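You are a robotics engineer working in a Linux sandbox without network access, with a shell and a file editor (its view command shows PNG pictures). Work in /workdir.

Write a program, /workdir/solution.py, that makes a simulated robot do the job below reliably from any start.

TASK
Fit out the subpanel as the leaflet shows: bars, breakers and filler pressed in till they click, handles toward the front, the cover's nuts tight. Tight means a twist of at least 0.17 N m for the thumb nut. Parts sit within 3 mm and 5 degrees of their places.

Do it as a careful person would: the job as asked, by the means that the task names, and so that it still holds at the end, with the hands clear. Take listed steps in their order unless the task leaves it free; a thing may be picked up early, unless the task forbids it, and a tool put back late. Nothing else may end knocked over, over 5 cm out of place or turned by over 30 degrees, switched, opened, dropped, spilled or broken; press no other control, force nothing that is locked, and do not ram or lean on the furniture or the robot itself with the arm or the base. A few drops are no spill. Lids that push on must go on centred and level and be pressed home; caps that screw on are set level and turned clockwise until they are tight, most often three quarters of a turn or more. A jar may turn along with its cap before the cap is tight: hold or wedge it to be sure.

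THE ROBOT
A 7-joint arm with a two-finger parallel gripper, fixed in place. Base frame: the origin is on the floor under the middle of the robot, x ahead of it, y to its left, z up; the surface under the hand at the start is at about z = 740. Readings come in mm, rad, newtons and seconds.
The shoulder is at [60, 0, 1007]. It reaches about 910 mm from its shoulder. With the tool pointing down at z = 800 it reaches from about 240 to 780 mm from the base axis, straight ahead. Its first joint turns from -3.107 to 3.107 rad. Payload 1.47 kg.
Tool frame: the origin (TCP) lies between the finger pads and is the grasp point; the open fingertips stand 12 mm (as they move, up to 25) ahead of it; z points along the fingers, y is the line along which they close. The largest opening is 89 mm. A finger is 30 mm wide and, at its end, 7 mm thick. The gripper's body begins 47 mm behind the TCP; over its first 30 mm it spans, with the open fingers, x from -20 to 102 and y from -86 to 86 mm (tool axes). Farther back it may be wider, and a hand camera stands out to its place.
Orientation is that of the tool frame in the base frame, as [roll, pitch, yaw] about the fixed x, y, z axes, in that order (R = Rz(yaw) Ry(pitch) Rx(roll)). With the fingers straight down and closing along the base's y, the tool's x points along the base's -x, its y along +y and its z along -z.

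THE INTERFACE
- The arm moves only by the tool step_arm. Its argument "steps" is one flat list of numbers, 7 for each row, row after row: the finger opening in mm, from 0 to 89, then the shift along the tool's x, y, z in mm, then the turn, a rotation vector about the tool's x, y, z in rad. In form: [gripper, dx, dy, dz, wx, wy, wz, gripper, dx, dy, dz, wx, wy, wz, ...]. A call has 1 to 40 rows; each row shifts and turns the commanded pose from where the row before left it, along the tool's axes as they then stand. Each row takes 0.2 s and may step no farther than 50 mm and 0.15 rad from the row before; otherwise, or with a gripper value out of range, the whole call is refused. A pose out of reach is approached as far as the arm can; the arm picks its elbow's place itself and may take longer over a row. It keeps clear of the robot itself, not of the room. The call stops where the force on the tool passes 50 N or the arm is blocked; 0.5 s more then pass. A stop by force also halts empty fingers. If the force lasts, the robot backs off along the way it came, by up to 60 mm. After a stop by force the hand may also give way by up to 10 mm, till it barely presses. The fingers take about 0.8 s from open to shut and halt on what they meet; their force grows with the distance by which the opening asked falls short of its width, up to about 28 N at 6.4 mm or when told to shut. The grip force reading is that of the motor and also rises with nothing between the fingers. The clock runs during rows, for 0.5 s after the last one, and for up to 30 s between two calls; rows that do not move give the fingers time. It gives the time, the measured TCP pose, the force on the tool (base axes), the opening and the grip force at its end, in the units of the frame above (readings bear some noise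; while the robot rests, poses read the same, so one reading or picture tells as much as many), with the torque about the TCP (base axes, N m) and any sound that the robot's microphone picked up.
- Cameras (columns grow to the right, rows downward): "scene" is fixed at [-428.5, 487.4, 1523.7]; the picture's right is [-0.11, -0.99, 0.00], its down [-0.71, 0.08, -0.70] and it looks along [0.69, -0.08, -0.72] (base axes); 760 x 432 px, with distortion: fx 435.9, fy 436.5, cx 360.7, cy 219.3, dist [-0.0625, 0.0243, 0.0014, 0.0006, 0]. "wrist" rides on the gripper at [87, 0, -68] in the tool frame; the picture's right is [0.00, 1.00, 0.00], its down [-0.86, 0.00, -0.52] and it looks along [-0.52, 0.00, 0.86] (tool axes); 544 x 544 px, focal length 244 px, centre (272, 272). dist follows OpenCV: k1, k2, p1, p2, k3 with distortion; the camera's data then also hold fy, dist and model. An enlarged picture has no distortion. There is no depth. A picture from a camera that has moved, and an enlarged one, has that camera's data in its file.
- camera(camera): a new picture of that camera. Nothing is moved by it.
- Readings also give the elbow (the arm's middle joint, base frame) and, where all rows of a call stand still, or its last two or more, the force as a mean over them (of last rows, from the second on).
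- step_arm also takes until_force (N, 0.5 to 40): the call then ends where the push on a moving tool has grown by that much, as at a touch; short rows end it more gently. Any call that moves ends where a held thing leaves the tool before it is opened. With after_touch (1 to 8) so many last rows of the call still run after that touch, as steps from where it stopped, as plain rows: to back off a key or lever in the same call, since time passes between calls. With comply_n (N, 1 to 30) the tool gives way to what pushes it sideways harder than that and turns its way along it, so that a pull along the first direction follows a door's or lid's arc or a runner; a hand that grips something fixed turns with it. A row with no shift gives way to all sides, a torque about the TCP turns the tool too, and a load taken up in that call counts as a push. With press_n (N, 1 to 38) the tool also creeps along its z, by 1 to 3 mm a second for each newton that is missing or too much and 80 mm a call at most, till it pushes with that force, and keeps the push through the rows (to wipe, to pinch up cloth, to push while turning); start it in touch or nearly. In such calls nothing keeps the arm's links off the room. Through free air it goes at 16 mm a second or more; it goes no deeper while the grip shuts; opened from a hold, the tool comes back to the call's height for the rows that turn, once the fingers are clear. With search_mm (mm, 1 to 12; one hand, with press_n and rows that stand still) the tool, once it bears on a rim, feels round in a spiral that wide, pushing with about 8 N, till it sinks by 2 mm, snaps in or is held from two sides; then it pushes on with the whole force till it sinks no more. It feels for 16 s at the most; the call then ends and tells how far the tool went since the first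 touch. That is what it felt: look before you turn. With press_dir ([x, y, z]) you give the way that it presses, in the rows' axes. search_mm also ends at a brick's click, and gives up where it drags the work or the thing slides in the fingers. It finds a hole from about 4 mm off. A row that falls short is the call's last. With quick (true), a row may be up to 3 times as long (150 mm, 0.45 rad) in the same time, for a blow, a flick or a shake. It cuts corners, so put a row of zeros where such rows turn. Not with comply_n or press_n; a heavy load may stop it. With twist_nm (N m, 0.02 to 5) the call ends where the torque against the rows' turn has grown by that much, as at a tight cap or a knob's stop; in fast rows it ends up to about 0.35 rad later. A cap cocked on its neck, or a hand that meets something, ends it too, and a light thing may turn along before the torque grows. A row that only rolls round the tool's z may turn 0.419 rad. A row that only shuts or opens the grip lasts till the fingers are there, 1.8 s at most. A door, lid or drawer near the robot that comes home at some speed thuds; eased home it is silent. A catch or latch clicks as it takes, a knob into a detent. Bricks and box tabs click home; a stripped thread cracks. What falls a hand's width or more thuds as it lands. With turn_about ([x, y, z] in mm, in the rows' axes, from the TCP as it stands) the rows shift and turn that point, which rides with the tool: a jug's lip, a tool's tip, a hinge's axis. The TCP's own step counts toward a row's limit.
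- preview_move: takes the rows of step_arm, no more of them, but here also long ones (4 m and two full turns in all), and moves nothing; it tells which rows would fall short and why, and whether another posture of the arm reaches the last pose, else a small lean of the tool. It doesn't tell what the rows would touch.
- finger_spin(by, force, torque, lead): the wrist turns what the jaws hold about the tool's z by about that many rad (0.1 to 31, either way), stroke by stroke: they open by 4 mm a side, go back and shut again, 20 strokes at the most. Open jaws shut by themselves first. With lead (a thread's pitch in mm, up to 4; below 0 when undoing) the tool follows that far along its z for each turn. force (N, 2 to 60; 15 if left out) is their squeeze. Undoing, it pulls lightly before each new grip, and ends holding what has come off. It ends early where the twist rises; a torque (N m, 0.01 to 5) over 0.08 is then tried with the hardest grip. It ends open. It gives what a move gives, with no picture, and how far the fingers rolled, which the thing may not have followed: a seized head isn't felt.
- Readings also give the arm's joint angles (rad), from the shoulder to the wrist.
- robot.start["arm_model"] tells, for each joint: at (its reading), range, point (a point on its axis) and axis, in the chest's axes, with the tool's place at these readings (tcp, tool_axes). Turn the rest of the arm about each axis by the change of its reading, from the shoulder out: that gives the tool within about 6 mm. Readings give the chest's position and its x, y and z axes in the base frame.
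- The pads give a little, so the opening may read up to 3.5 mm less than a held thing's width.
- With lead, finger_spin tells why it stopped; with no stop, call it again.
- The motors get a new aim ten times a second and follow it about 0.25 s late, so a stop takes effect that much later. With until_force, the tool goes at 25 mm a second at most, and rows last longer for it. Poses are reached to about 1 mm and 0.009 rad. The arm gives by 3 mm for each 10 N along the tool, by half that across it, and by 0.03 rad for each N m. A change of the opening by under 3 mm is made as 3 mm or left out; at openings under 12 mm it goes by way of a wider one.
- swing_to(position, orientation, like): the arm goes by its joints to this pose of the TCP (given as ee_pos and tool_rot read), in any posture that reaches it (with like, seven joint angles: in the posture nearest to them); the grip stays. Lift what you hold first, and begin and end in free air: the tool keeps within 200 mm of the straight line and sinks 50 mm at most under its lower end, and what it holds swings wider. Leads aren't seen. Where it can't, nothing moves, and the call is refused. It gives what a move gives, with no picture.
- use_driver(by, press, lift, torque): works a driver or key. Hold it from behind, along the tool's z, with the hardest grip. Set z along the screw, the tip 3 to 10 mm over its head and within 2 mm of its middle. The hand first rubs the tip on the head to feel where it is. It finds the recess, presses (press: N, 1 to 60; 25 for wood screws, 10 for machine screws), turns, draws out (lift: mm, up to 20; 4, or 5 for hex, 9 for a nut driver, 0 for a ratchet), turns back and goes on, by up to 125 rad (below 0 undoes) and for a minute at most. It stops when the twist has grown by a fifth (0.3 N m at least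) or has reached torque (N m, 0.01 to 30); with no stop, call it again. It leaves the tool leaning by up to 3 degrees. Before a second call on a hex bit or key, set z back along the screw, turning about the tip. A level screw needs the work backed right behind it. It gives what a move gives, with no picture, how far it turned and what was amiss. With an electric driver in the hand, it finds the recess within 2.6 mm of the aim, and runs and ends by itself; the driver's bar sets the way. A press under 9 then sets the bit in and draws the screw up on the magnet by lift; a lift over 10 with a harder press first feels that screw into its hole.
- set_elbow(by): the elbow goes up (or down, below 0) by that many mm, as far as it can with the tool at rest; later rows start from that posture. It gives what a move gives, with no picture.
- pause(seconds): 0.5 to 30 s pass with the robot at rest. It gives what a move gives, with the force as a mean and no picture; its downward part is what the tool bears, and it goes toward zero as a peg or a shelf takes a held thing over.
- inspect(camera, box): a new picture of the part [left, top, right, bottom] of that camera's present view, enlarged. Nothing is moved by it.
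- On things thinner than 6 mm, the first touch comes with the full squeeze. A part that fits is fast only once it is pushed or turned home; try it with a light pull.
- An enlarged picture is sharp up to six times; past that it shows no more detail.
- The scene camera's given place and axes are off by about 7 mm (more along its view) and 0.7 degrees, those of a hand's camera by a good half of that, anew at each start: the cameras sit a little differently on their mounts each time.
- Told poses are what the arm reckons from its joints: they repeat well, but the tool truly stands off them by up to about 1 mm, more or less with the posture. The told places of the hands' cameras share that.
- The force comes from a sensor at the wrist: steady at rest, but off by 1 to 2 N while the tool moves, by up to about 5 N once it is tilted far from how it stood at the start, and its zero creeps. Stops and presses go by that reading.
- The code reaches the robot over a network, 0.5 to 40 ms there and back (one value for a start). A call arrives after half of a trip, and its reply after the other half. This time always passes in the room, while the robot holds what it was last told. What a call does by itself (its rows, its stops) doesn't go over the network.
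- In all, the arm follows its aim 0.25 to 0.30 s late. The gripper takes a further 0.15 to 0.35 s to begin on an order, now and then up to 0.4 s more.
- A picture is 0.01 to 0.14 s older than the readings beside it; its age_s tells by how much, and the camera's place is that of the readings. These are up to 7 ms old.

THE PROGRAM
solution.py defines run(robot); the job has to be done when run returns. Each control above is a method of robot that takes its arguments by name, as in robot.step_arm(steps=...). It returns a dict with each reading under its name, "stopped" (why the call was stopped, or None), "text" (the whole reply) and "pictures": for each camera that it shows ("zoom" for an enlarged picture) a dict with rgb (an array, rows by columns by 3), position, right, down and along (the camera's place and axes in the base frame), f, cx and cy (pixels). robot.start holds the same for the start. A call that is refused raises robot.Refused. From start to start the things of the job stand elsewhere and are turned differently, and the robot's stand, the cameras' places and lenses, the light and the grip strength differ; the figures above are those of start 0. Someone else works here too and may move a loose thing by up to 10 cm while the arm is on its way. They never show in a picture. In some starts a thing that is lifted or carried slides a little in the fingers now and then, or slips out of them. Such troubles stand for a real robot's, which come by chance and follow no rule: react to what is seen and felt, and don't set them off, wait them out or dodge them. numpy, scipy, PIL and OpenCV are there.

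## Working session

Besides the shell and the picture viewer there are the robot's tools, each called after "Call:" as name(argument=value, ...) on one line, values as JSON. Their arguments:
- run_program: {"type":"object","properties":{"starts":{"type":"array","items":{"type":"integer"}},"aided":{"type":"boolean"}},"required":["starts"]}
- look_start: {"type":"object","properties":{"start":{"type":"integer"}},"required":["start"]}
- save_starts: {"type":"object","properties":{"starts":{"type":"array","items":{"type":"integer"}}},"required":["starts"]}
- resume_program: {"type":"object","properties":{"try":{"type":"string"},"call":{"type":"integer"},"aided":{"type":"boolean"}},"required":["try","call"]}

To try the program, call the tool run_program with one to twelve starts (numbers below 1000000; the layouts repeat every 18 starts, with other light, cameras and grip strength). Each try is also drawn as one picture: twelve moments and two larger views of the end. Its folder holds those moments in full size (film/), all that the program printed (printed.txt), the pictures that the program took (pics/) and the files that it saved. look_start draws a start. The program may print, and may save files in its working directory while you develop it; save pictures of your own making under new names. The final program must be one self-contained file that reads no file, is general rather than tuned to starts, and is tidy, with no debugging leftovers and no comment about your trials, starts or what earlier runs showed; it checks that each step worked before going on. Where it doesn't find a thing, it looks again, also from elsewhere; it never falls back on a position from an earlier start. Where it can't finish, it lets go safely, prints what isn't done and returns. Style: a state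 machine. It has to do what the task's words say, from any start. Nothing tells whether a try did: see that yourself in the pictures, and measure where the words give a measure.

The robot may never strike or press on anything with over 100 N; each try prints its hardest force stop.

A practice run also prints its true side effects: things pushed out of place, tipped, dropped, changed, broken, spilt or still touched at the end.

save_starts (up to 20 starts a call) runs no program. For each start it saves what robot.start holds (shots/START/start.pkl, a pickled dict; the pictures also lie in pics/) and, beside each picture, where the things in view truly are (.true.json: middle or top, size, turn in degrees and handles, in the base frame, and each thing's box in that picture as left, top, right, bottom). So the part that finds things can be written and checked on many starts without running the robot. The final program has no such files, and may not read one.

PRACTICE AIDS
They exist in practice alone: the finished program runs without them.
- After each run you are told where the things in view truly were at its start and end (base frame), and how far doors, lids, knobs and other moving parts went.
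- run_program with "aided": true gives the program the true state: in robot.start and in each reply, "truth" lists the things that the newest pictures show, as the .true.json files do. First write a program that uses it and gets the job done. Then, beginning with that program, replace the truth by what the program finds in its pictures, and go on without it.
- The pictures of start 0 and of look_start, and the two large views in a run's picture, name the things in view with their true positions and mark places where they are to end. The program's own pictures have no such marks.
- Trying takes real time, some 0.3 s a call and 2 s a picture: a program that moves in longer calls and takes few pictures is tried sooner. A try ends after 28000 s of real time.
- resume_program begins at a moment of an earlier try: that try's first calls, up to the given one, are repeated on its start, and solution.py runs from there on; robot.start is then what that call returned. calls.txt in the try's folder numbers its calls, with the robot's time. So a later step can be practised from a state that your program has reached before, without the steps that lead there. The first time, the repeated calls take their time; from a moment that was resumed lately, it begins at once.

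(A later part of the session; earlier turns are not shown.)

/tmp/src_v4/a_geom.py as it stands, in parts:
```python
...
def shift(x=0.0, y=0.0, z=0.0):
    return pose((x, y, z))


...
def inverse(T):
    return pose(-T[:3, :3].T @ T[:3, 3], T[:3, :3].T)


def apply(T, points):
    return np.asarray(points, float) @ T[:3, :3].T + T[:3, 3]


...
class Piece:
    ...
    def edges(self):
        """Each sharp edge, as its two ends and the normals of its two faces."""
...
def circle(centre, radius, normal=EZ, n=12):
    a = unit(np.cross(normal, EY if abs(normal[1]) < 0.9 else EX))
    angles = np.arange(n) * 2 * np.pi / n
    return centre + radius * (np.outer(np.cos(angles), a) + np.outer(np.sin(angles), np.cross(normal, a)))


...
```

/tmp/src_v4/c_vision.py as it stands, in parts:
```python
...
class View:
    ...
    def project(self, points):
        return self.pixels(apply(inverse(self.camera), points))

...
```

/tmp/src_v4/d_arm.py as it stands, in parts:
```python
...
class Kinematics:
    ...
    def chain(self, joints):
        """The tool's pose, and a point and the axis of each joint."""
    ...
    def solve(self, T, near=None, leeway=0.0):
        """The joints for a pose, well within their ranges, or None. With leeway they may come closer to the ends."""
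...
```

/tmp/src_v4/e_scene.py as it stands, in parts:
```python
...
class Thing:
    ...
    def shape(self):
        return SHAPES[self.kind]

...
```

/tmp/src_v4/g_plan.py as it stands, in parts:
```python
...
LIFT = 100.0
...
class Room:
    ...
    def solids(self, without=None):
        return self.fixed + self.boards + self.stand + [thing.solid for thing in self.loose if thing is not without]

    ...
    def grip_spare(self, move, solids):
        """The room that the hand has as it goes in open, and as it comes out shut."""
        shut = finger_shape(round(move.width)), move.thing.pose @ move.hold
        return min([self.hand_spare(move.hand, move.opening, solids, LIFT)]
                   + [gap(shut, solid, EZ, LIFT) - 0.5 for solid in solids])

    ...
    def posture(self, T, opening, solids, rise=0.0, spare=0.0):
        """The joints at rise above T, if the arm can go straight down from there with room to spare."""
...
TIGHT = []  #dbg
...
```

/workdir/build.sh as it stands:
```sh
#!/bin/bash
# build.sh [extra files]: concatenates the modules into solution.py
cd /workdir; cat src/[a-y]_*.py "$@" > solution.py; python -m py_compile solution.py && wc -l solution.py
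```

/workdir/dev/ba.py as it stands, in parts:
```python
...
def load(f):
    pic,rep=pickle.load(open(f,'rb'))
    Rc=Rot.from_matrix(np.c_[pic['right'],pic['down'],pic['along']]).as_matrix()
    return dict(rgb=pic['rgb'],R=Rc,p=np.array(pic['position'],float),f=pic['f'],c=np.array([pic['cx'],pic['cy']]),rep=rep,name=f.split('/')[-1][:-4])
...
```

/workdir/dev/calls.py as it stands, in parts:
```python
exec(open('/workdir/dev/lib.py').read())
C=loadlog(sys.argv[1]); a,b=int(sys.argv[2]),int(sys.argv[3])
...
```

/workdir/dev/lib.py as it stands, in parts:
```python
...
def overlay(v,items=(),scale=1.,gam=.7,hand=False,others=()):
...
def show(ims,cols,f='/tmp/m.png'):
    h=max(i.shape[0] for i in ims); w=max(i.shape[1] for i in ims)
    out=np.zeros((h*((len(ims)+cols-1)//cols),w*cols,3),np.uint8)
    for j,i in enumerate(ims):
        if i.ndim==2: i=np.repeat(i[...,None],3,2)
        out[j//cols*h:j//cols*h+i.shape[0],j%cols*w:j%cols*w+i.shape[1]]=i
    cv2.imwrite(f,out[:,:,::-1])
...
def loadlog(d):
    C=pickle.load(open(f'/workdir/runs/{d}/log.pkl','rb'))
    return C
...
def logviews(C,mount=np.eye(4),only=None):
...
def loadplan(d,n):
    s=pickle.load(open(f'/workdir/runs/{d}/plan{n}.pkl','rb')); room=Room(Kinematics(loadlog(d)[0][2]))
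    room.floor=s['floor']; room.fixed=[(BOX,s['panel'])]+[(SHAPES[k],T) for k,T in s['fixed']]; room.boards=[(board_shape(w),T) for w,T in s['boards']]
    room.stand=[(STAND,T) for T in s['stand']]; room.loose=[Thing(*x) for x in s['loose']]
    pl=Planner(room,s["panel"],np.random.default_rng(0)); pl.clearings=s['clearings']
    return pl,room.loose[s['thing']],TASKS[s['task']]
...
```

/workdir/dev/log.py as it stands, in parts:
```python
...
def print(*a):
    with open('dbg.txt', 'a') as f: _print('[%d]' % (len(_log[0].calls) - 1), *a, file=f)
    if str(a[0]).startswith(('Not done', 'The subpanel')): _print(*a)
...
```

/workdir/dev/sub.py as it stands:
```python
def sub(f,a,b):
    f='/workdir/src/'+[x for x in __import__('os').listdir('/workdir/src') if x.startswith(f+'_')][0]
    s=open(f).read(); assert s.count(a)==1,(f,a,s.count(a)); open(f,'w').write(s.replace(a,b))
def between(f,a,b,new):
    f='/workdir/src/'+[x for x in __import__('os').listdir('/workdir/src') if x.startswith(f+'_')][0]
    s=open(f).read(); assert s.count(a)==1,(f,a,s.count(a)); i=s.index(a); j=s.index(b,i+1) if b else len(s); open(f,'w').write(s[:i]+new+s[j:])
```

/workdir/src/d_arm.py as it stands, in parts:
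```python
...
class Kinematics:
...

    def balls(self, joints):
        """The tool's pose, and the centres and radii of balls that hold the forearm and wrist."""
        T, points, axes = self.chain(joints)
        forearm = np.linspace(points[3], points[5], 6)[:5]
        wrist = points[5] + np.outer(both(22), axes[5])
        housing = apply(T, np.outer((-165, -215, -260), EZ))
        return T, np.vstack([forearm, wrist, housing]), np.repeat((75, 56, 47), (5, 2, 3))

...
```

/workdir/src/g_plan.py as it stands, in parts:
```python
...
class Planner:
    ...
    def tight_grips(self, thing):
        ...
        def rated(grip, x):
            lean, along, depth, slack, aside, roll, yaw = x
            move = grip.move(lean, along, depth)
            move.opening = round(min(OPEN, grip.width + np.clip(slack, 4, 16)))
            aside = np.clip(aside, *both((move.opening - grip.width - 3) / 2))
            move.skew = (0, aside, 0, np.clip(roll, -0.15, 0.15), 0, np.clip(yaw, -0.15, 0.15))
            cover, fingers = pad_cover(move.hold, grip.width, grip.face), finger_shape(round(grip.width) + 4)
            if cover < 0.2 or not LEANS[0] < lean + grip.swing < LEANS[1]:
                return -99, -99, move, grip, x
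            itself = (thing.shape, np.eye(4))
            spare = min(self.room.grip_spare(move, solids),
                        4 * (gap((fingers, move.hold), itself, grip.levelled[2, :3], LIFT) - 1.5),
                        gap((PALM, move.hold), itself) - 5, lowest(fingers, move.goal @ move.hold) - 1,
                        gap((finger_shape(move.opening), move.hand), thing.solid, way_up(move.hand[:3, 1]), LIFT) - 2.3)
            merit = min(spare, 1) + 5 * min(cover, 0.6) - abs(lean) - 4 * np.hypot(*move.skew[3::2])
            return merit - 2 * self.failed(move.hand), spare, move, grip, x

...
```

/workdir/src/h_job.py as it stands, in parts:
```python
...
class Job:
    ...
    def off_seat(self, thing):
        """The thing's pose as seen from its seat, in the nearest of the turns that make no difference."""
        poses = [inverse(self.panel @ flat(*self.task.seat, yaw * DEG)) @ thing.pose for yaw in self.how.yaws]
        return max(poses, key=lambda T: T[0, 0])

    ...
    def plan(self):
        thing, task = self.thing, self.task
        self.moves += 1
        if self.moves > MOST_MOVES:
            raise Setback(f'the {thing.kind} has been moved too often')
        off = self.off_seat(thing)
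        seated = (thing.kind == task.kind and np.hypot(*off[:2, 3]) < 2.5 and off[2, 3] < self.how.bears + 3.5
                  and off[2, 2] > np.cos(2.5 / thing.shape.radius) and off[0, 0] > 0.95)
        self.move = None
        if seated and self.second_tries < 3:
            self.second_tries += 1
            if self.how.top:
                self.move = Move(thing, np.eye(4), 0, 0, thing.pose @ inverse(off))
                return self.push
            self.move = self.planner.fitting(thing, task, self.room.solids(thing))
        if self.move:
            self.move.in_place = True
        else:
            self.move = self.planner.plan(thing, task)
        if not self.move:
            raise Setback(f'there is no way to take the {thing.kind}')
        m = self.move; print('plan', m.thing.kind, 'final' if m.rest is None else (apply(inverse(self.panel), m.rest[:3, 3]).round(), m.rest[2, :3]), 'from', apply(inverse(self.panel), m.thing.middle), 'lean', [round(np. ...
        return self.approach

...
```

```bash
cd /workdir; grep -n -E "Setback|plan|study|survey|odd" runs/022_start14/dbg.txt | sed -n 18,34p | cut -c1-200; cat > /tmp/a.py <<'E'
import sys; sys.path.insert(0,'/workdir/dev')
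from lib import *
pl,th,task=loadplan('022_start14',484)
P,M=pickle.load(open(glob.glob('/workdir/runs/022_start14/ref*.pkl')[0],'rb'))
V=logviews(loadlog('022_start14'),M,only=range(440,485))
V=sorted(V,key=lambda v: np.linalg.norm(v.camera[:3,3]-th.middle))[:4]
ims=[]
for v in V:
    im=overlay(v,[th.solid],1.3)
    for sh,T in pl.room.boards:
        for a,b,*_ in sh.pieces[0].edges():
            pts=apply(T,np.linspace(a,b,80)); ok=apply(inverse(v.camera),pts)[:,2]>20
            for u in v.project(pts[ok])*1.3:
                if np.abs(u).max()<2000: cv2.circle(im,(int(u[0]),int(u[1])),1,(0,255,255),-1)
    ims.append(im)
show(ims,2)
E
python /tmp/a.py
```

```text
74:[394] plan single breaker (array([ 475., -105.,    0.]), array([0., 0., 1.])) from [288.26  95.72  33.05] lean [0, 0] 25 39 False
80:[421] study arc fault breaker [ 0.98 -0.1  -0.15] [-0.07  0.03  0.2 ] 0.56 [0.06, 0.06, 0.59, 0.5, 0.38, 0.3]
81:[421] Setback in plan: there is no way to take the arc fault breaker
82:[451] survey 9 2 7 of 8 ['arc fault breaker']
84:[464]   oddities [array([159., 145.]), array([ -81., -159.]), array([-580.,  256.])]
86:[484] study arc fault breaker [ 0.98 -0.1  -0.14] [-0.13  0.13 -0.01] 0.56 [0.06, 0.06, 0.6, 0.48, 0.4, 0.29]
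87:[484] Setback in plan: there is no way to take the arc fault breaker
88:[514] survey 9 2 7 of 8 ['arc fault breaker']
90:[527]   oddities [array([159., 146.]), array([ -79., -159.])]
92:[547] study arc fault breaker [ 0.98 -0.11 -0.15] [ 0.13  0.33 -0.28] 0.55 [0.06, 0.06, 0.58, 0.49, 0.39, 0.31]
93:[547] Setback in plan: there is no way to take the arc fault breaker
94:[577] survey 9 2 7 of 8 ['arc fault breaker']
96:[590]   oddities [array([158., 145.]), array([ -80., -160.])]
98:[610] study arc fault breaker [ 0.98 -0.1  -0.15] [ 0.07  0.15 -0.08] 0.55 [0.06, 0.06, 0.6, 0.5, 0.39, 0.29]
99:[610] Setback in plan: there is no way to take the arc fault breaker
100:[640] survey 9 2 7 of 8 ['arc fault breaker']
102:[653]   oddities [array([159., 145.]), array([ -80., -159.])]
```

View /tmp/m.png

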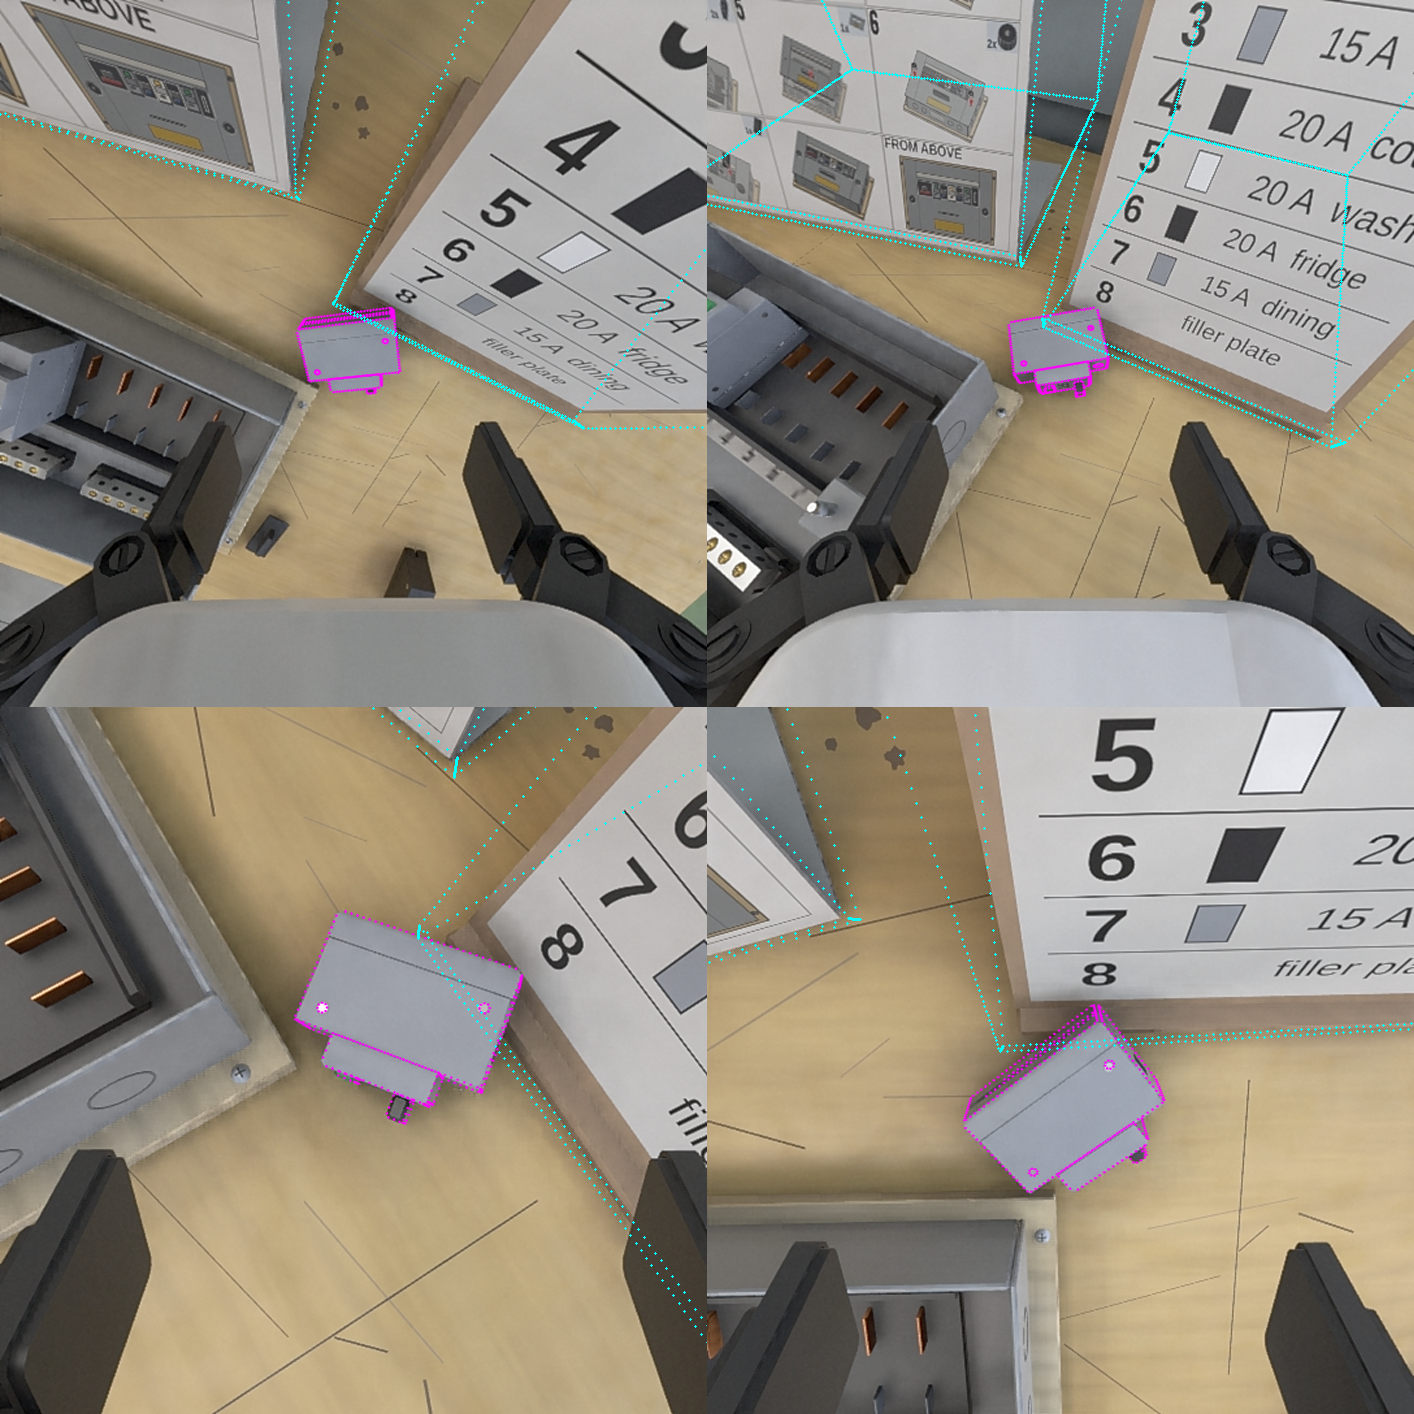

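```bash
cd /workdir; sed -n 163,182p runs/022_start15/dbg.txt | cut -c1-220; cat > /tmp/a.py <<'E'
import sys; sys.path.insert(0,'/workdir/dev')
from lib import *
pl,th,task=loadplan('022_start14',484)
k=pl.room.kinematics
print(k.points, k.axes, k.tool)
for q4 in (0.4,0.57,0.65,0.8):
    T,P,A=k.chain(np.array([0.3,0.9,0,q4,0,1.2,0]))
    d=T[:3,3]-k.shoulder; z=T[:3,2]
    print(q4,np.linalg.norm(P[5]-k.shoulder),np.linalg.norm(P[1]-k.shoulder), apply(inverse(T),P[5]))
E
python /tmp/a.py; cat src/f_seek.py
```

```text
[739] Setback in screw: the left thumb nut did not come tight
[768] survey 9 2 2 of 3 ['thumb nut']
[781]   seek ['thumb nut'] [(np.float64(0.33), array([283., 525., 823.]), array([-0.34,  0.69, -0.64])), (np.float64(0.32), array([283., 524., 823.]), array([ 0.69,  0.46, -0.56]))]
[782] plan thumb nut (array([ 331., -109.,   12.]), array([ 1., -0., -0.])) from [-120.94   -8.18   83.29] lean [0, -40] 24 38 False
[785]   hover [ 1.04 -0.34  0.01] 0.37 86 [ 1.14  0.35  0.05  1.66 -0.02  1.13 -1.77]
[794]   take [ 0.46 -0.22 -0.58] [-3.59  2.   -1.98] 24.8 [-0.1 -0.3  0. ] [ 1.12  0.47  0.07  1.78 -0.04  0.89 -1.76]
[798] Setback in lift: the thumb nut did not come up
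[828] survey 9 2 2 of 3 ['thumb nut']
[841]   seek ['thumb nut'] [(np.float64(0.34), array([281., 525., 824.]), array([ 0.05,  0.07, -1.  ])), (np.float64(0.33), array([281., 526., 824.]), array([-0.03,  0.03, -1.  ]))]
[842] plan thumb nut (array([272., -90.,  12.]), array([ 0.71, -0.71,  0.  ])) from [-122.87   -9.87   83.64] lean [5, -65] 24 38 False
[845]   hover [-0.6   0.52  0.05] 0.46 114 [ 1.2   0.37  0.04  1.64 -0.13  1.14 -0.83]
[853]   take [ 0.19  0.06 -0.41] [-2.8  -3.23  1.87] 25.3 [0.6 1.4 0. ] [ 1.18  0.5   0.05  1.75 -0.16  0.92 -0.81]
[857] Setback in lift: the thumb nut did not come up
[887] survey 9 2 2 of 3 ['thumb nut']
[900]   seek ['thumb nut'] [(np.float64(0.43), array([281., 526., 820.]), array([-0.03, -0.02,  1.  ])), (np.float64(0.31), array([283., 525., 824.]), array([-0.27,  0.72, -0.64]))]
[901] plan thumb nut final from [-122.72   -9.46   80.09] lean [-1, 0] 24 40 True
[904]   hover [ 0.07 -0.1   0.06] 0.72 81 [ 1.21  0.38 -0.03  1.61 -0.02  1.18  1.12]
[908]   take [-0.25 -0.03 -0.2 ] [ 0.95  3.78 -2.28] 24.8 [-0.3 -2.3  0.6] [ 1.2   0.48 -0.02  1.75 -0.02  0.93  1.13]
[911]   spin 3.711304823176988 [-0.1  0.1 -0.2] 86.7 the twist at the wrist rose to the torque asked for [ 1.01  0.49  0.2   1.74 -0.15  0.95  0.75]
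[927]   check [ 1.2  -0.41 -0.18] 0.69 276
[[  60.     0.1 1007.2]
 [  60.     0.1 1007.2]
 [  14.9  -40.7 1293.8]
 [  54.6   -8.1 1304.7]
 [ 323.5  212.7 1352.1]
 [ 323.5  212.7 1352.1]
 [ 382.1  261.1 1255.1]] [[ 0.     0.     1.   ]
 [-0.671  0.742  0.   ]
 [-0.154 -0.139  0.978]
 [-0.636  0.772  0.01 ]
 [ 0.768  0.634 -0.087]
 [-0.636  0.771 -0.   ]
 [-0.    -0.    -1.   ]] [[  -1.    -0.    -0.   382.1]
 [  -0.     1.    -0.   261. ]
 [   0.    -0.    -1.  1105.3]
 [   0.     0.     0.     1. ]]
0.4 648.8123529760447 1.4155343563970746e-15 [ -76.002    0.117 -246.789]
0.57 646.4877200346639 1.4155343563970746e-15 [ -76.002    0.117 -246.789]
0.65 643.7873477621874 1.4155343563970746e-15 [ -76.002    0.117 -246.789]
0.8 635.9723989875882 1.4155343563970746e-15 [ -76.002    0.117 -246.789]


# ---------------------------------------------------------------- finding a part that lies anyhow

SURE, LIKELY = 0.18, 0.08   # scores of a thing that is sought


class Clue:
    """What a view shows that the known solids, or an earlier view from the same place, don't account for."""

    HEADINGS = np.arange(8) * np.pi / 8

    def __init__(self, view, solids, before=None):
        self.view = view
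        known = view.blank()
        for shape, T in solids:
            view.draw(known, T, shape)
        free = ~view.hand_mask(3) & (cv2.dilate(known, np.ones((5, 5), np.uint8)) == 0)
        if before is None:
            strange, old = 1 - view.wood, [view.blank()] * len(self.HEADINGS)
        else:
            logs = self.aligned(before)
            change = np.maximum(view.logs - cv2.dilate(logs, np.ones((3, 3))), cv2.erode(logs, np.ones((3, 3))) - view.logs)
            strange = ramp(change.max(2), 0.03, 0.15) * (1 - view.wood)
            old = [cv2.dilate(np.uint8(edges), np.ones((5, 5), np.uint8)) for edges in self.edges(logs, 0.7, 0.45)]
        self.strange = np.float32(np.pad((1.5 * strange - 0.5) * free, 1)[:-2, :-2])
        free &= cv2.dilate(np.float32(strange), np.ones((7, 7))) > 0.4
        self.distances = np.array([cv2.distanceTransform(np.uint8(~(edges & free & (gone == 0))), cv2.DIST_L2, 3)
                                   for edges, gone in zip(self.edges(view.logs, 1.0, 0.3), old)]).clip(0, 1e3)
        self.distances[:, 0, 0] = 1e3

    def aligned(self, before):
        """The earlier picture, shifted and brightened to match."""
        view = self.view
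        middle = apply(view.camera, EZ * (view.camera[2, 3] - BENCH_Z - 35) / -view.camera[2, 2])
        square = middle + rectangle(both(80), both(80), 0)
        warp = cv2.getPerspectiveTransform(*(np.float32(v.project(square)) for v in (before, view)))
        logs = cv2.warpPerspective(before.logs, warp, tuple(view.size), borderMode=cv2.BORDER_REPLICATE)
        return logs + np.median(view.logs - logs, axis=(0, 1))

    def edges(self, logs, threshold, tolerance):
        """For each heading, the pixels with an edge that runs about that way and stands out of the grain."""
        logs = cv2.GaussianBlur(logs, (0, 0), 1.0)
        dx, dy = (cv2.Sobel(logs, cv2.CV_32F, *order) * 1000 for order in ((1, 0), (0, 1)))
        grain = max(35, np.median(np.hypot(dx, dy).max(2)))
        found = cv2.Canny(np.int16(dx), np.int16(dy), 2 * threshold * grain, 4 * threshold * grain, L2gradient=True) > 0
        angle = np.arctan2(-2 * (dx * dy).sum(2), (dy ** 2 - dx ** 2).sum(2)) / 2
        return [found & (np.cos(2 * (angle - way)) > np.cos(2 * tolerance)) for way in self.HEADINGS]

    def cells(self, local):
        """The rows and columns of points in the camera's frame; 0, 0 for those out of the picture."""
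        pixels = self.view.pixels(local)
        column, row = np.moveaxis(np.int32(pixels + 0.5) * self.view.inside(pixels)[..., None], -1, 0)
        return row, column

    def merit(self, shape, rotations, middles, width):
        """How well each of many poses of a shape explains the clue, if its edges may be a width off."""
        to_camera = inverse(self.view.camera)
        R, t = np.float32(to_camera[:3, :3] @ rotations).swapaxes(1, 2), np.float32(apply(to_camera, middles))[:, None]
        i, inner = shape.sparse
        points, tangents, left, right = (np.float32(v) @ R for v in (
            shape.points[i] - shape.middle, shape.tangents[i], shape.left[i], shape.right[i]))
        points += t
        points[..., 2] = np.maximum(points[..., 2], 40)
        a, b = (np.einsum('nki,nki->nk', points, normals) < 0 for normals in (left, right))
        along = tangents[..., :2] - points[..., :2] * (tangents[..., 2:] / points[..., 2:])
        ways = np.int32(np.arctan2(along[..., 1], along[..., 0]) * 8 / np.pi + 16.5) % 8
        miss = self.distances[(ways, *self.cells(points))] * points[..., 2] / (self.view.f * width)
        weights = np.where(a & b, 0.6, a | b) * np.minimum(np.hypot(along[..., 0], along[..., 1]), 1.3)
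        edges = (weights * (1 / (1 + miss ** 2) - 0.1)).mean(1)
        return 2 * edges + 0.3 * self.strange[self.cells(np.float32(inner) @ R + t)].mean(1)


def likely_poses(shape, clues, centre, reach, floor, random, count=12000):
    """Random rotations, and middles round a centre where the clues suggest a thing of this size; or None."""
    cell = 4.0
    grid = np.stack(np.meshgrid(steps(reach, cell), steps(reach, cell), np.arange(0, 120, cell), indexing='ij'), -1)
    grid += (*centre[:2], floor)
    if shape is SHAPES['panel cover']:
        angles = np.c_[random.uniform(-np.pi, np.pi, 4 * count), random.normal(size=(4 * count, 2)) * 0.15]
        return Rotation.from_euler('zyx', angles).as_matrix(), random.choice(grid.reshape(-1, 3), 4 * count)
    seen = np.sort([clue.strange[clue.cells(apply(inverse(clue.view.camera), grid))] for clue in clues], axis=0)
    volume = ndimage.gaussian_filter(seen[:-1].mean(0), min(shape.radius, 50) / cell / 4, mode='constant')
    if volume.max() < 0.2:
        return None
    best = np.argsort(-volume.ravel())[:int(min(shape.radius, 60) ** 2 / 2)]
    return Rotation.random(count, random_state=random).as_matrix(), random.choice(grid.reshape(-1, 3)[best], count)


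def search_poses(shape, clues, rotations, middles, floor, random):
    """Distinct poses that explain the clues, the best first: many random ones climb, and ever fewer are kept."""
    def merits(rotations, middles, width):
        sunk = floor - (rotations[:, 2] @ (shape.corners - shape.middle).T).min(1) - middles[:, 2]
        return sum(clue.merit(shape, rotations, middles, width) for clue in clues) - ramp(sunk, 3, 30)

    for width, keep, rounds in ((7, 2000, 12), (4.5, 600, 30), (3, 200, 50), (1.8, 80, 80)):
        merit = merits(rotations, middles, width)
        best = np.argsort(-merit)[:keep]
        rotations, middles, merit = rotations[best], middles[best], merit[best]
        for _ in range(rounds):
            change = random.normal(size=(keep, 6)) * width * random.uniform(0.15, 1, (keep, 1))
            turned = Rotation.from_rotvec(change[:, 3:] * 1.5 / min(shape.radius, 80)).as_matrix() @ rotations
            shifted = middles + change[:, :3] * 0.7
            tried = merits(turned, shifted, width)
            better = tried > merit
            rotations[better], middles[better], merit[better] = turned[better], shifted[better], tried[better]
    found = []
    for i in np.argsort(-merit):
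        T = pose(middles[i], rotations[i]) @ shift(*-shape.middle)
        if all(np.abs(apply(T, shape.corners) - apply(other, shape.corners)).max() > 7 for other in found):
            found.append(T)
    return found


def squared(thing, floor):
    """The thing, set squarely on the bench if it lies nearly so. A nut's spin is chosen so that its y is level."""
    R = thing.pose[:3, :3]
    if thing.kind == 'thumb nut':
        R = R @ turn(EZ * heading(R[2]))[:3, :3]
    T = pose(thing.middle, R) @ shift(*-thing.shape.middle)
    axis = max([*R.T, *-R.T], key=lambda axis: axis[2])
    square = pose(thing.middle, turn(np.cross(axis, EZ))[:3, :3] @ R) @ shift(*-thing.shape.middle)
    height = lowest(thing.shape, square) - floor
    if axis[2] > np.cos(np.arctan(2.5 / thing.shape.radius)) and abs(height) < 2:
        T = moved(square, -EZ * height)
    return Thing(thing.kind, T)


def seek(kinds, clues, centre, reach, floor, solids, random):
    """The thing of one of some kinds that lies anyhow within reach of a centre and explains the clues best:
    a score, and the thing or None."""
    views, found = [clue.view for clue in clues], [(0.0, None)]
    for kind in kinds:
        shape = SHAPES[kind]
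        guesses = likely_poses(shape, clues, centre, reach, floor, random) if len(clues) > 1 else None
        for T in search_poses(shape, clues, *guesses, floor, random)[:10] if guesses else []:
            others = near(apply(T, shape.middle), solids, 130)
            thing = max(twins(Thing(kind, T)), key=lambda twin: likeness(twin, views, others))
            thing.pose, fit = fit_free(*thing.solid, views, others)
            merit = np.mean([clue.merit(shape, thing.pose[None, :3, :3], thing.middle[None], 1.8) for clue in clues])
            found.append((fit.support * merit * (0.3 + likeness(thing, views, others)), thing))
    SEEN[:] = sorted(found, key=lambda f: -f[0]); print('  seek', kinds, [(round(s, 2), t.middle.round(), t.pose[2, :3].round(2)) for s, t in SEEN[:3] if t][:2])  #dbg
    score, thing = max(found, key=lambda option: option[0])
    return score, thing and squared(thing, floor)
SEEN = []  #dbg
```

```bash
cd /workdir; python - <<'E'
import sys; sys.path.insert(0,'/workdir/dev')
from sub import *
sub('d','''    def balls(self, joints):''','''    def reach_spare(self, T):
        """About how much farther out than T the arm reaches."""
        shoulder = apply(inverse(T), self.shoulder)
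        return 638 - np.hypot(np.hypot(*shoulder[:2]) - 76, shoulder[2] + 247)

    def balls(self, joints):''')
sub('g','''            spare = min(self.room.grip_spare(move, solids),
''','''            spare = min(self.room.grip_spare(move, solids), self.room.kinematics.reach_spare(move.hand) / 2 - 2,
''')
sub('h','''        off = self.off_seat(thing)
        seated =''','''        seat = self.panel @ shift(*task.seat)
        x, y, z = apply(inverse(seat), thing.middle) - thing.shape.middle
        if thing.kind == task.kind == 'thumb nut' and np.hypot(x, y) < 4:   # on its stud, it can only be upright
            thing.pose = seat @ shift(z=max(z - 1, 0))
        off = self.off_seat(thing)
        seated =''')
E
cat > /tmp/a.py <<'E'
import sys; sys.path.insert(0,'/workdir/dev')
from lib import *
for n in (421,484):
  pl,th,task=loadplan('022_start14',n)
  t=time.time(); m=pl.plan(th,task); print(m is not None,time.time()-t)
  for merit,spare,move,grip,x in TIGHT:
    print(round(merit,1),round(spare,1),grip.width,x,pl.room.kinematics.solve(move.hand), pl.room.posture(move.hand,move.opening,pl.room.solids(th),LIFT,-1.8))
E
python /tmp/a.py
```

```text
True 11.67439579963684
0.7 0.4 42.0 [ 0.613 10.668  0.909 10.011 -2.414 -0.001 -0.006] [0.606 0.811 0.102 1.599 0.919 0.349 1.519] [0.626 0.595 0.064 1.676 0.748 0.461 1.736]
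0.3 -0.1 42.0 [ -0.421 -11.135  -0.993   7.591   2.243   0.025   0.003] [ 0.64   0.827  0.056  1.514  0.43   0.481 -1.131] [ 0.653  0.641  0.033  1.529  0.361  0.644 -1.03 ]
-0.1 -0.4 42.0 [ -0.347 -11.257  -1.854   8.45    2.847   0.07    0.008] [ 0.649  0.861  0.038  1.412  0.327  0.622 -1.022] [ 0.653  0.701  0.024  1.39   0.283  0.799 -0.952]
-0.2 -1.2 74.0 [ 0.052  4.895 -5.585  5.61   0.63  -0.006  0.069] [ 0.775  1.158 -0.004  0.797 -0.043  1.089  2.572] [ 0.786  1.049 -0.004  0.709 -0.042  1.285  2.574]
-0.4 -2.0 74.0 [ 0.029  7.191 -2.113 11.484  0.11   0.007  0.091] [ 0.781  1.177 -0.007  0.769 -0.068  1.108  2.61 ] None
True 11.160624265670776
0.2 -0.1 42.0 [ -0.424 -10.785  -1.199   7.444   0.803   0.055   0.021] [ 0.635  0.833  0.056  1.496  0.452  0.518 -1.133] [ 0.643  0.657  0.034  1.495  0.383  0.686 -1.031]
0.1 -0.3 42.0 [ 0.451 10.642 -0.966  8.363 -0.503 -0.031  0.01 ] [0.634 0.82  0.064 1.536 0.496 0.458 1.955] [0.648 0.632 0.037 1.554 0.414 0.618 2.072]
-0.1 -0.5 42.0 [ 0.521  9.928 -0.736  5.521  0.603 -0.028  0.011] [0.62  0.811 0.083 1.573 0.66  0.408 1.793] [0.636 0.613 0.049 1.609 0.543 0.553 1.95 ]
-0.5 -1.9 74.0 [ 0.056  5.166 -3.932  5.398  4.587 -0.002  0.06 ] [ 0.776  1.148 -0.005  0.821 -0.045  1.07   2.568] None
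-0.5 -2.0 74.0 [ 0.051  6.109 -2.795  9.781  1.145 -0.018  0.088] [ 0.772  1.168 -0.004  0.784 -0.034  1.099  2.586] None
```

```bash
cd /workdir; ./build.sh dev/log.py; rm -rf /tmp/src_v5; cp -r src /tmp/src_v5; cat dev/sum.sh; df -h . | tail -1; du -sh runs
```

```text
2342 solution.py
#!/bin/bash
# sum.sh RUNPREFIX [pattern]
for d in /workdir/runs/$1*; do echo == $(basename $d); grep -E "${2:-INJECT|Setback|seek|oddit|Not done|fitted out|Traceback|Error|refused}" $d/dbg.txt | grep -v injected | sed -E 's/np.float64|array//g; s/ +/ /g; s/(seek [^]]*\] \[[^]]*\][^]]*\]).*/\1/; s/[()]//g; s/\.,/,/g' | cut -c1-${3:-150}; done
/dev/vda        252G  7.6G   74G  10% /
6.2G	runs
```

Call:
run_program(starts=[18,19,20,21,22,23,24,25,26,27,28,29])

```text
start 18: the program ran to its end; ended at 2221 s after 1037 calls; force stops 0; side effects: none; picture: runs/024_start18/film.png
truly, at the start (base frame, mm): panel cover middle [74.0, 633.0, 769.0], turned -135.0 degrees; terminal bar middle [148.0, 359.0, 745.0], turned -155.0 degrees; terminal bar middle [234.0, 305.0, 745.0], turned -97.0 degrees; double breaker middle [624.0, 235.0, 765.0], turned 19.0 degrees; arc fault breaker middle [368.0, 241.0, 774.0], turned -63.0 degrees; single breaker middle [558.0, 291.0, 774.0], turned -34.0 degrees; ground fault breaker middle [522.0, 158.0, 774.0], turned -51.0 degrees; single breaker middle [429.0, 201.0, 774.0], turned -23.0 degrees; arc fault breaker middle [523.0, 390.0, 774.0], turned -58.0 degrees; filler plate middle [547.0, 104.0, 750.0], turned 153.0 degrees; thumb nut middle [292.0, 180.0, 747.0], turned 8.0 degrees; thumb nut middle [409.0, 114.0, 747.0], turned -67.0 degrees
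truly, at the end (base frame, mm): panel cover middle [303.0, 446.0, 821.0], turned -45.0 degrees; double breaker middle [269.0, 518.0, 797.0], turned -45.0 degrees; arc fault breaker middle [296.0, 491.0, 796.0], turned -45.0 degrees; single breaker middle [349.0, 437.0, 796.0], turned -45.0 degrees; ground fault breaker middle [331.0, 455.0, 796.0], turned -45.0 degrees; single breaker middle [313.0, 473.0, 796.0], turned -45.0 degrees; arc fault breaker middle [367.0, 419.0, 796.0], turned -45.0 degrees; filler plate middle [385.0, 401.0, 817.0], turned 135.0 degrees; thumb nut middle [210.0, 525.0, 819.0], turned 14.0 degrees; thumb nut middle [384.0, 351.0, 819.0], turned -71.0 degrees; subpanel leaflet middle [370.0, 777.0, 873.0], turned -44.0 degrees
The subpanel is fitted out.
cpu 147 calls 1038 pics 206

start 19: the program ran to its end; ended at 2611 s after 1298 calls; force stops 0; side effects: none; picture: runs/024_start19/film.png
truly, at the start (base frame, mm): panel cover middle [450.0, 295.0, 769.0], turned 180.0 degrees; terminal bar middle [297.0, 58.0, 745.0], turned 139.0 degrees; terminal bar middle [301.0, -91.0, 745.0], turned -19.0 degrees; double breaker middle [578.0, -372.0, 774.0], turned -68.0 degrees; arc fault breaker middle [392.0, -185.0, 774.0], turned -93.0 degrees; single breaker middle [462.0, -241.0, 774.0], turned -93.0 degrees; ground fault breaker middle [307.0, -377.0, 752.0], turned -45.0 degrees; single breaker middle [448.0, -318.0, 774.0], turned -90.0 degrees; arc fault breaker middle [581.0, -220.0, 752.0], turned -121.0 degrees; filler plate middle [474.0, -453.0, 750.0], turned -29.0 degrees; thumb nut middle [279.0, -208.0, 747.0], turned -79.0 degrees; thumb nut middle [288.0, -149.0, 747.0], turned -155.0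 degrees
truly, at the end (base frame, mm): panel cover middle [480.0, 0.0, 821.0], turned -90.0 degrees; double breaker middle [506.0, 76.0, 797.0], turned -89.0 degrees; arc fault breaker middle [506.0, 38.0, 796.0], turned -90.0 degrees; single breaker middle [506.0, 12.0, 796.0], turned -90.0 degrees; ground fault breaker middle [506.0, -13.0, 796.0], turned -90.0 degrees; single breaker middle [506.0, -38.0, 796.0], turned -90.0 degrees; arc fault breaker middle [506.0, -64.0, 796.0], turned -90.0 degrees; filler plate middle [506.0, -90.0, 817.0], turned 90.0 degrees; thumb nut middle [470.0, -123.0, 819.0], turned -103.0 degrees; thumb nut middle [470.0, 123.0, 819.0], turned -132.0 degrees; subpanel leaflet middle [737.0, 148.0, 873.0], turned -97.0 degrees
The subpanel is fitted out.
cpu 173 calls 1299 pics 248

start 20: the program ran to its end; ended at 2067 s after 916 calls; force stops 0; side effects: none; picture: runs/024_start20/film.png
truly, at the start (base frame, mm): panel cover middle [110.0, 598.0, 769.0], turned -135.0 degrees; terminal bar middle [134.0, 394.0, 745.0], turned 135.0 degrees; terminal bar middle [315.0, 200.0, 745.0], turned 33.0 degrees; double breaker middle [653.0, 177.0, 774.0], turned -25.0 degrees; arc fault breaker middle [430.0, 191.0, 774.0], turned -46.0 degrees; single breaker middle [570.0, 233.0, 752.0], turned 9.0 degrees; ground fault breaker middle [585.0, 88.0, 774.0], turned -54.0 degrees; single breaker middle [506.0, 166.0, 774.0], turned -45.0 degrees; arc fault breaker middle [545.0, 359.0, 774.0], turned -10.0 degrees; filler plate middle [501.0, 67.0, 750.0], turned -132.0 degrees; thumb nut middle [267.0, 250.0, 747.0], turned -26.0 degrees; thumb nut middle [382.0, 73.0, 747.0], turned -33.0 degrees
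truly, at the end (base frame, mm): panel cover middle [339.0, 411.0, 821.0], turned -45.0 degrees; double breaker middle [304.0, 482.0, 797.0], turned -45.0 degrees; arc fault breaker middle [331.0, 455.0, 796.0], turned -45.0 degrees; single breaker middle [385.0, 402.0, 796.0], turned -45.0 degrees; ground fault breaker middle [367.0, 420.0, 796.0], turned -45.0 degrees; single breaker middle [349.0, 437.0, 796.0], turned -45.0 degrees; arc fault breaker middle [403.0, 384.0, 796.0], turned -45.0 degrees; filler plate middle [422.0, 366.0, 817.0], turned -45.0 degrees; thumb nut middle [245.0, 490.0, 819.0], turned -20.0 degrees; thumb nut middle [419.0, 316.0, 819.0], turned -42.0 degrees; subpanel leaflet middle [433.0, 710.0, 873.0], turned -48.0 degrees
The subpanel is fitted out.
cpu 134 calls 917 pics 179

start 21: the simulator could not run this start; take another

start 22: the simulator could not run this start; take another

start 23: the program ran to its end; ended at 2610 s after 1224 calls; force stops 0; side effects: none; picture: runs/024_start23/film.png
truly, at the start (base frame, mm): panel cover middle [180.0, 527.0, 769.0], turned -135.0 degrees; terminal bar middle [255.0, 231.0, 749.0], turned -35.0 degrees; terminal bar middle [358.0, 162.0, 745.0], turned -23.0 degrees; double breaker middle [713.0, 118.0, 774.0], turned -43.0 degrees; arc fault breaker middle [502.0, 139.0, 774.0], turned -74.0 degrees; single breaker middle [594.0, 251.0, 774.0], turned -43.0 degrees; ground fault breaker middle [656.0, 46.0, 752.0], turned 159.0 degrees; single breaker middle [564.0, 93.0, 774.0], turned -23.0 degrees; arc fault breaker middle [600.0, 188.0, 774.0], turned -49.0 degrees; filler plate middle [602.0, -47.0, 750.0], turned 56.0 degrees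; thumb nut middle [426.0, 116.0, 747.0], turned -50.0 degrees; thumb nut middle [473.0, 48.0, 747.0], turned -18.0 degrees
truly, at the end (base frame, mm): panel cover middle [410.0, 340.0, 821.0], turned -45.0 degrees; double breaker middle [375.0, 411.0, 797.0], turned -45.0 degrees; arc fault breaker middle [401.0, 385.0, 796.0], turned -45.0 degrees; single breaker middle [420.0, 367.0, 796.0], turned -45.0 degrees; ground fault breaker middle [437.0, 349.0, 796.0], turned -45.0 degrees; single breaker middle [455.0, 331.0, 796.0], turned -45.0 degrees; arc fault breaker middle [473.0, 313.0, 796.0], turned -44.0 degrees; filler plate middle [492.0, 295.0, 817.0], turned 135.0 degrees; thumb nut middle [316.0, 419.0, 819.0], turned 41.0 degrees; thumb nut middle [490.0, 245.0, 819.0], turned -52.0 degrees; subpanel leaflet middle [478.0, 670.0, 873.0], turned -39.0 degrees
The subpanel is fitted out.
cpu 161 calls 1225 pics 250

start 24: the simulator could not run this start; take another

start 25: the program ran to its end; ended at 1863 s after 834 calls; force stops 0; side effects: none; picture: runs/024_start25/film.png
truly, at the start (base frame, mm): panel cover middle [191.0, 584.0, 769.0], turned 34.0 degrees; terminal bar middle [271.0, 284.0, 745.0], turned -100.0 degrees; terminal bar middle [405.0, 185.0, 749.0], turned -53.0 degrees; double breaker middle [735.0, 44.0, 765.0], turned -149.0 degrees; arc fault breaker middle [558.0, 177.0, 774.0], turned -56.0 degrees; single breaker middle [705.0, 222.0, 774.0], turned -53.0 degrees; ground fault breaker middle [620.0, 13.0, 774.0], turned -64.0 degrees; single breaker middle [634.0, 155.0, 774.0], turned -18.0 degrees; arc fault breaker middle [640.0, 285.0, 774.0], turned -67.0 degrees;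 filler plate middle [355.0, 254.0, 750.0], turned 128.0 degrees; thumb nut middle [453.0, 130.0, 747.0], turned -33.0 degrees; thumb nut middle [497.0, 108.0, 747.0], turned -14.0 degrees
truly, at the end (base frame, mm): panel cover middle [445.0, 376.0, 821.0], turned -45.0 degrees; double breaker middle [410.0, 447.0, 797.0], turned -45.0 degrees; arc fault breaker middle [437.0, 420.0, 796.0], turned -45.0 degrees; single breaker middle [491.0, 366.0, 796.0], turned -45.0 degrees; ground fault breaker middle [473.0, 384.0, 796.0], turned -45.0 degrees; single breaker middle [455.0, 402.0, 796.0], turned -45.0 degrees; arc fault breaker middle [509.0, 348.0, 796.0], turned -45.0 degrees; filler plate middle [527.0, 331.0, 817.0], turned 135.0 degrees; thumb nut middle [351.0, 455.0, 819.0], turned 40.0 degrees; thumb nut middle [525.0, 281.0, 819.0], turned -5.0 degrees; subpanel leaflet middle [553.0, 690.0, 873.0], turned -36.0 degrees
The subpanel is fitted out.
cpu 139 calls 835 pics 157

start 26: the simulator could not run this start; take another

start 27: the program ran to its end; ended at 2368 s after 1064 calls; force stops 0; side effects: none; picture: runs/024_start27/film.png
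truly, at the start (base frame, mm): panel cover middle [617.0, 410.0, 769.0], turned 12.0 degrees; terminal bar middle [445.0, 208.0, 745.0], turned 45.0 degrees; terminal bar middle [472.0, 56.0, 745.0], turned -87.0 degrees; double breaker middle [729.0, -232.0, 774.0], turned -98.0 degrees; arc fault breaker middle [594.0, -55.0, 774.0], turned -88.0 degrees; single breaker middle [748.0, -140.0, 774.0], turned -92.0 degrees; ground fault breaker middle [579.0, -249.0, 774.0], turned -64.0 degrees; single breaker middle [610.0, -130.0, 774.0], turned -59.0 degrees; arc fault breaker middle [745.0, -49.0, 774.0], turned -106.0 degrees; filler plate middle [445.0, -176.0, 750.0], turned -14.0 degrees; thumb nut middle [464.0, -27.0, 747.0], turned -73.0 degrees; thumb nut middle [532.0, -177.0, 747.0], turned -155.0 degrees
truly, at the end (base frame, mm): panel cover middle [630.0, 151.0, 821.0], turned -90.0 degrees; double breaker middle [656.0, 226.0, 797.0], turned -90.0 degrees; arc fault breaker middle [656.0, 189.0, 796.0], turned -90.0 degrees; single breaker middle [656.0, 112.0, 796.0], turned -90.0 degrees; ground fault breaker middle [656.0, 138.0, 796.0], turned -90.0 degrees; single breaker middle [656.0, 163.0, 796.0], turned -90.0 degrees; arc fault breaker middle [656.0, 87.0, 796.0], turned -90.0 degrees; filler plate middle [657.0, 61.0, 817.0], turned 90.0 degrees; thumb nut middle [620.0, 273.0, 819.0], turned 36.0 degrees; thumb nut middle [620.0, 27.0, 819.0], turned -151.0 degrees; subpanel leaflet middle [921.0, 251.0, 873.0], turned -93.0 degrees
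The subpanel is fitted out.
cpu 159 calls 1065 pics 204

start 28: the program ran to its end; ended at 2223 s after 1076 calls; force stops 0; side effects: none; picture: runs/024_start28/film.png
truly, at the start (base frame, mm): panel cover middle [82.0, 605.0, 769.0], turned 115.0 degrees; terminal bar middle [188.0, 325.0, 745.0], turned -113.0 degrees; terminal bar middle [231.0, 232.0, 749.0], turned -65.0 degrees; double breaker middle [698.0, 142.0, 765.0], turned 94.0 degrees; arc fault breaker middle [455.0, 220.0, 774.0], turned -58.0 degrees; single breaker middle [606.0, 212.0, 752.0], turned -25.0 degrees; ground fault breaker middle [573.0, 98.0, 774.0], turned -23.0 degrees; single breaker middle [500.0, 132.0, 774.0], turned -74.0 degrees; arc fault breaker middle [527.0, 299.0, 774.0], turned -60.0 degrees; filler plate middle [505.0, -7.0, 750.0], turned 73.0 degrees; thumb nut middle [340.0, 152.0, 747.0], turned -53.0 degrees; thumb nut middle [404.0, 165.0, 747.0], turned -33.0 degrees
truly, at the end (base frame, mm): panel cover middle [339.0, 410.0, 821.0], turned -45.0 degrees; double breaker middle [304.0, 483.0, 796.0], turned -45.0 degrees; arc fault breaker middle [331.0, 455.0, 796.0], turned -45.0 degrees; single breaker middle [385.0, 402.0, 796.0], turned -46.0 degrees; ground fault breaker middle [366.0, 420.0, 797.0], turned -45.0 degrees; single breaker middle [349.0, 437.0, 796.0], turned -45.0 degrees; arc fault breaker middle [403.0, 383.0, 796.0], turned -45.0 degrees; filler plate middle [421.0, 364.0, 817.0], turned 135.0 degrees; thumb nut middle [245.0, 490.0, 819.0], turned -27.0 degrees; thumb nut middle [419.0, 316.0, 819.0], turned -69.0 degrees; subpanel leaflet middle [445.0, 682.0, 873.0], turned -41.0 degrees
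The subpanel is fitted out.
cpu 160 calls 1077 pics 210

start 29: the program ran to its end; ended at 2059 s after 964 calls; force stops 0; side effects: none; picture: runs/024_start29/film.png
truly, at the start (base frame, mm): panel cover middle [145.0, 704.0, 769.0], turned -135.0 degrees; terminal bar middle [191.0, 468.0, 745.0], turned -127.0 degrees; terminal bar middle [324.0, 313.0, 745.0], turned -113.0 degrees; double breaker middle [704.0, 311.0, 774.0], turned -45.0 degrees; arc fault breaker middle [509.0, 319.0, 774.0], turned -20.0 degrees; single breaker middle [625.0, 351.0, 774.0], turned -58.0 degrees; ground fault breaker middle [485.0, 150.0, 774.0], turned -50.0 degrees; single breaker middle [546.0, 230.0, 774.0], turned -80.0 degrees; arc fault breaker middle [577.0, 386.0, 774.0], turned -60.0 degrees; filler plate middle [389.0, 215.0, 750.0], turned 63.0 degrees; thumb nut middle [437.0, 279.0, 747.0], turned -57.0 degrees; thumb nut middle [449.0, 222.0, 747.0], turned -49.0 degrees
truly, at the end (base frame, mm): panel cover middle [375.0, 517.0, 821.0], turned -45.0 degrees; double breaker middle [339.0, 588.0, 796.0], turned -45.0 degrees; arc fault breaker middle [366.0, 562.0, 796.0], turned -45.0 degrees; single breaker middle [420.0, 508.0, 796.0], turned -45.0 degrees; ground fault breaker middle [402.0, 526.0, 796.0], turned -45.0 degrees; single breaker middle [384.0, 544.0, 796.0], turned -45.0 degrees; arc fault breaker middle [438.0, 490.0, 796.0], turned -45.0 degrees; filler plate middle [457.0, 472.0, 817.0], turned 135.0 degrees; thumb nut middle [455.0, 422.0, 819.0], turned -95.0 degrees; thumb nut middle [281.0, 596.0, 819.0], turned -28.0 degrees; subpanel leaflet middle [527.0, 818.0, 873.0], turned -54.0 degrees
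The subpanel is fitted out.
cpu 156 calls 965 pics 178
```

```bash
cd /workdir; ls runs | grep 024; dev/sum.sh 024 2>&1
```

```text
024_start18
024_start19
024_start20
024_start21
024_start22
024_start23
024_start24
024_start25
024_start26
024_start27
024_start28
024_start29
== 024_start18
[98] Setback in carry: the thing slipped out of the fingers
[634] Setback in lift: the thing slipped out of the fingers
[792] Setback in take: the fingers did not close on the thing as they should
[861] Setback in screw: the left thumb nut did not come tight
[903] seek ['thumb nut'] [0.43, [211, 525, 819.], [ 0.02, -0.06, 1. ]
[1037] The subpanel is fitted out.
== 024_start19
[34] Setback in calibrate: the views of the box do not agree
[232] Setback in lower: the left terminal bar does not go in
[348] Setback in carry: the thing slipped out of the fingers
[779] Setback in lower: the ground fault breaker in slot 5 does not go in
[1006] Setback in screw: the left thumb nut did not come tight
[1048] seek ['thumb nut'] [0.47, [470, 123, 821.], [ 0.04, -0.01, 1. ]
[1067] Setback in screw: the left thumb nut did not come tight
[1109] seek ['thumb nut'] [0.49, [470, 123, 821.], [ 0.02, -0.06, 1. ]
[1124] Setback in screw: the left thumb nut did not come tight
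[1166] seek ['thumb nut'] [0.47, [470, 123, 819.], [ 0.06, -0.01, 1. ]
[1298] The subpanel is fitted out.
== 024_start20
[86] Setback in take: the hand met something at the terminal bar
[740] Setback in screw: the left thumb nut did not come tight
[782] seek ['thumb nut'] [0.46, [246, 490, 819.], [-0.05, -0.04, 1. ]
[916] The subpanel is fitted out.
== 024_start21
== 024_start22
[160] swing refused
[532] Setback in take: the hand met something at the single breaker
== 024_start23
[181] Setback in carry: the thing slipped out of the fingers
[224] seek ['terminal bar'] [0.82, [392, 271, 776.], [0.11, 0. , 0.99]
[488] Setback in lower: the single breaker in slot 4 does not go in
[492] Setback in carry: the thing slipped out of the fingers
[593] Setback in carry: the thing slipped out of the fingers
[821] Setback in carry: the thing slipped out of the fingers
[870] Setback in carry: the thing slipped out of the fingers
[989] Setback in screw: the left thumb nut did not come tight
[1031] seek ['thumb nut'] [0.42, [315, 419, 819.], [ 0.02, -0.02, 1. ]
[1046] Setback in screw: the left thumb nut did not come tight
[1088] seek ['thumb nut'] [0.46, [315, 419, 819.], [ 0.03, -0.01, 1. ]
[1224] The subpanel is fitted out.
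== 024_start24
== 024_start25
[281] seek ['double breaker'] [0.65, [714, -59, 774.], [-0, -0, 1.]
[834] The subpanel is fitted out.
== 024_start26
== 024_start27
[197] Setback in take: the fingers did not close on the thing as they should
[826] Setback in screw: the left thumb nut did not come tight
[868] seek ['thumb nut'] [0.5, [620, 273, 820.], [ 0.03, -0.04, 1. ]
[887] Setback in screw: the left thumb nut did not come tight
[929] seek ['thumb nut'] [0.51, [620, 274, 820.], [0.04, 0.02, 1. ]
[1064] The subpanel is fitted out.
== 024_start28
[144] Setback in carry: the thing slipped out of the fingers
[349] Setback in lower: the double breaker in slot 1-2 does not go in
[382] Setback in carry: the thing slipped out of the fingers
[441] Setback in lower: the double breaker in slot 1-2 does not go in
[767] seek ['single breaker'] [0.66, [518, 127, 773.], [0.01, 0. , 1. ]
[910] Setback in screw: the left thumb nut did not come tight
[952] seek ['thumb nut'] [0.39, [247, 490, 822.], [ 0.03, -0.06, 1. ]
[1076] The subpanel is fitted out.
== 024_start29
[325] Setback in lower: the double breaker in slot 1-2 does not go in
[584] Setback in carry: the thing slipped out of the fingers
[627] seek ['ground fault breaker'] [0.46, [494, 461, 804.], [-0.22, -0.93, 0.3 ]
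[964] The subpanel is fitted out.
```

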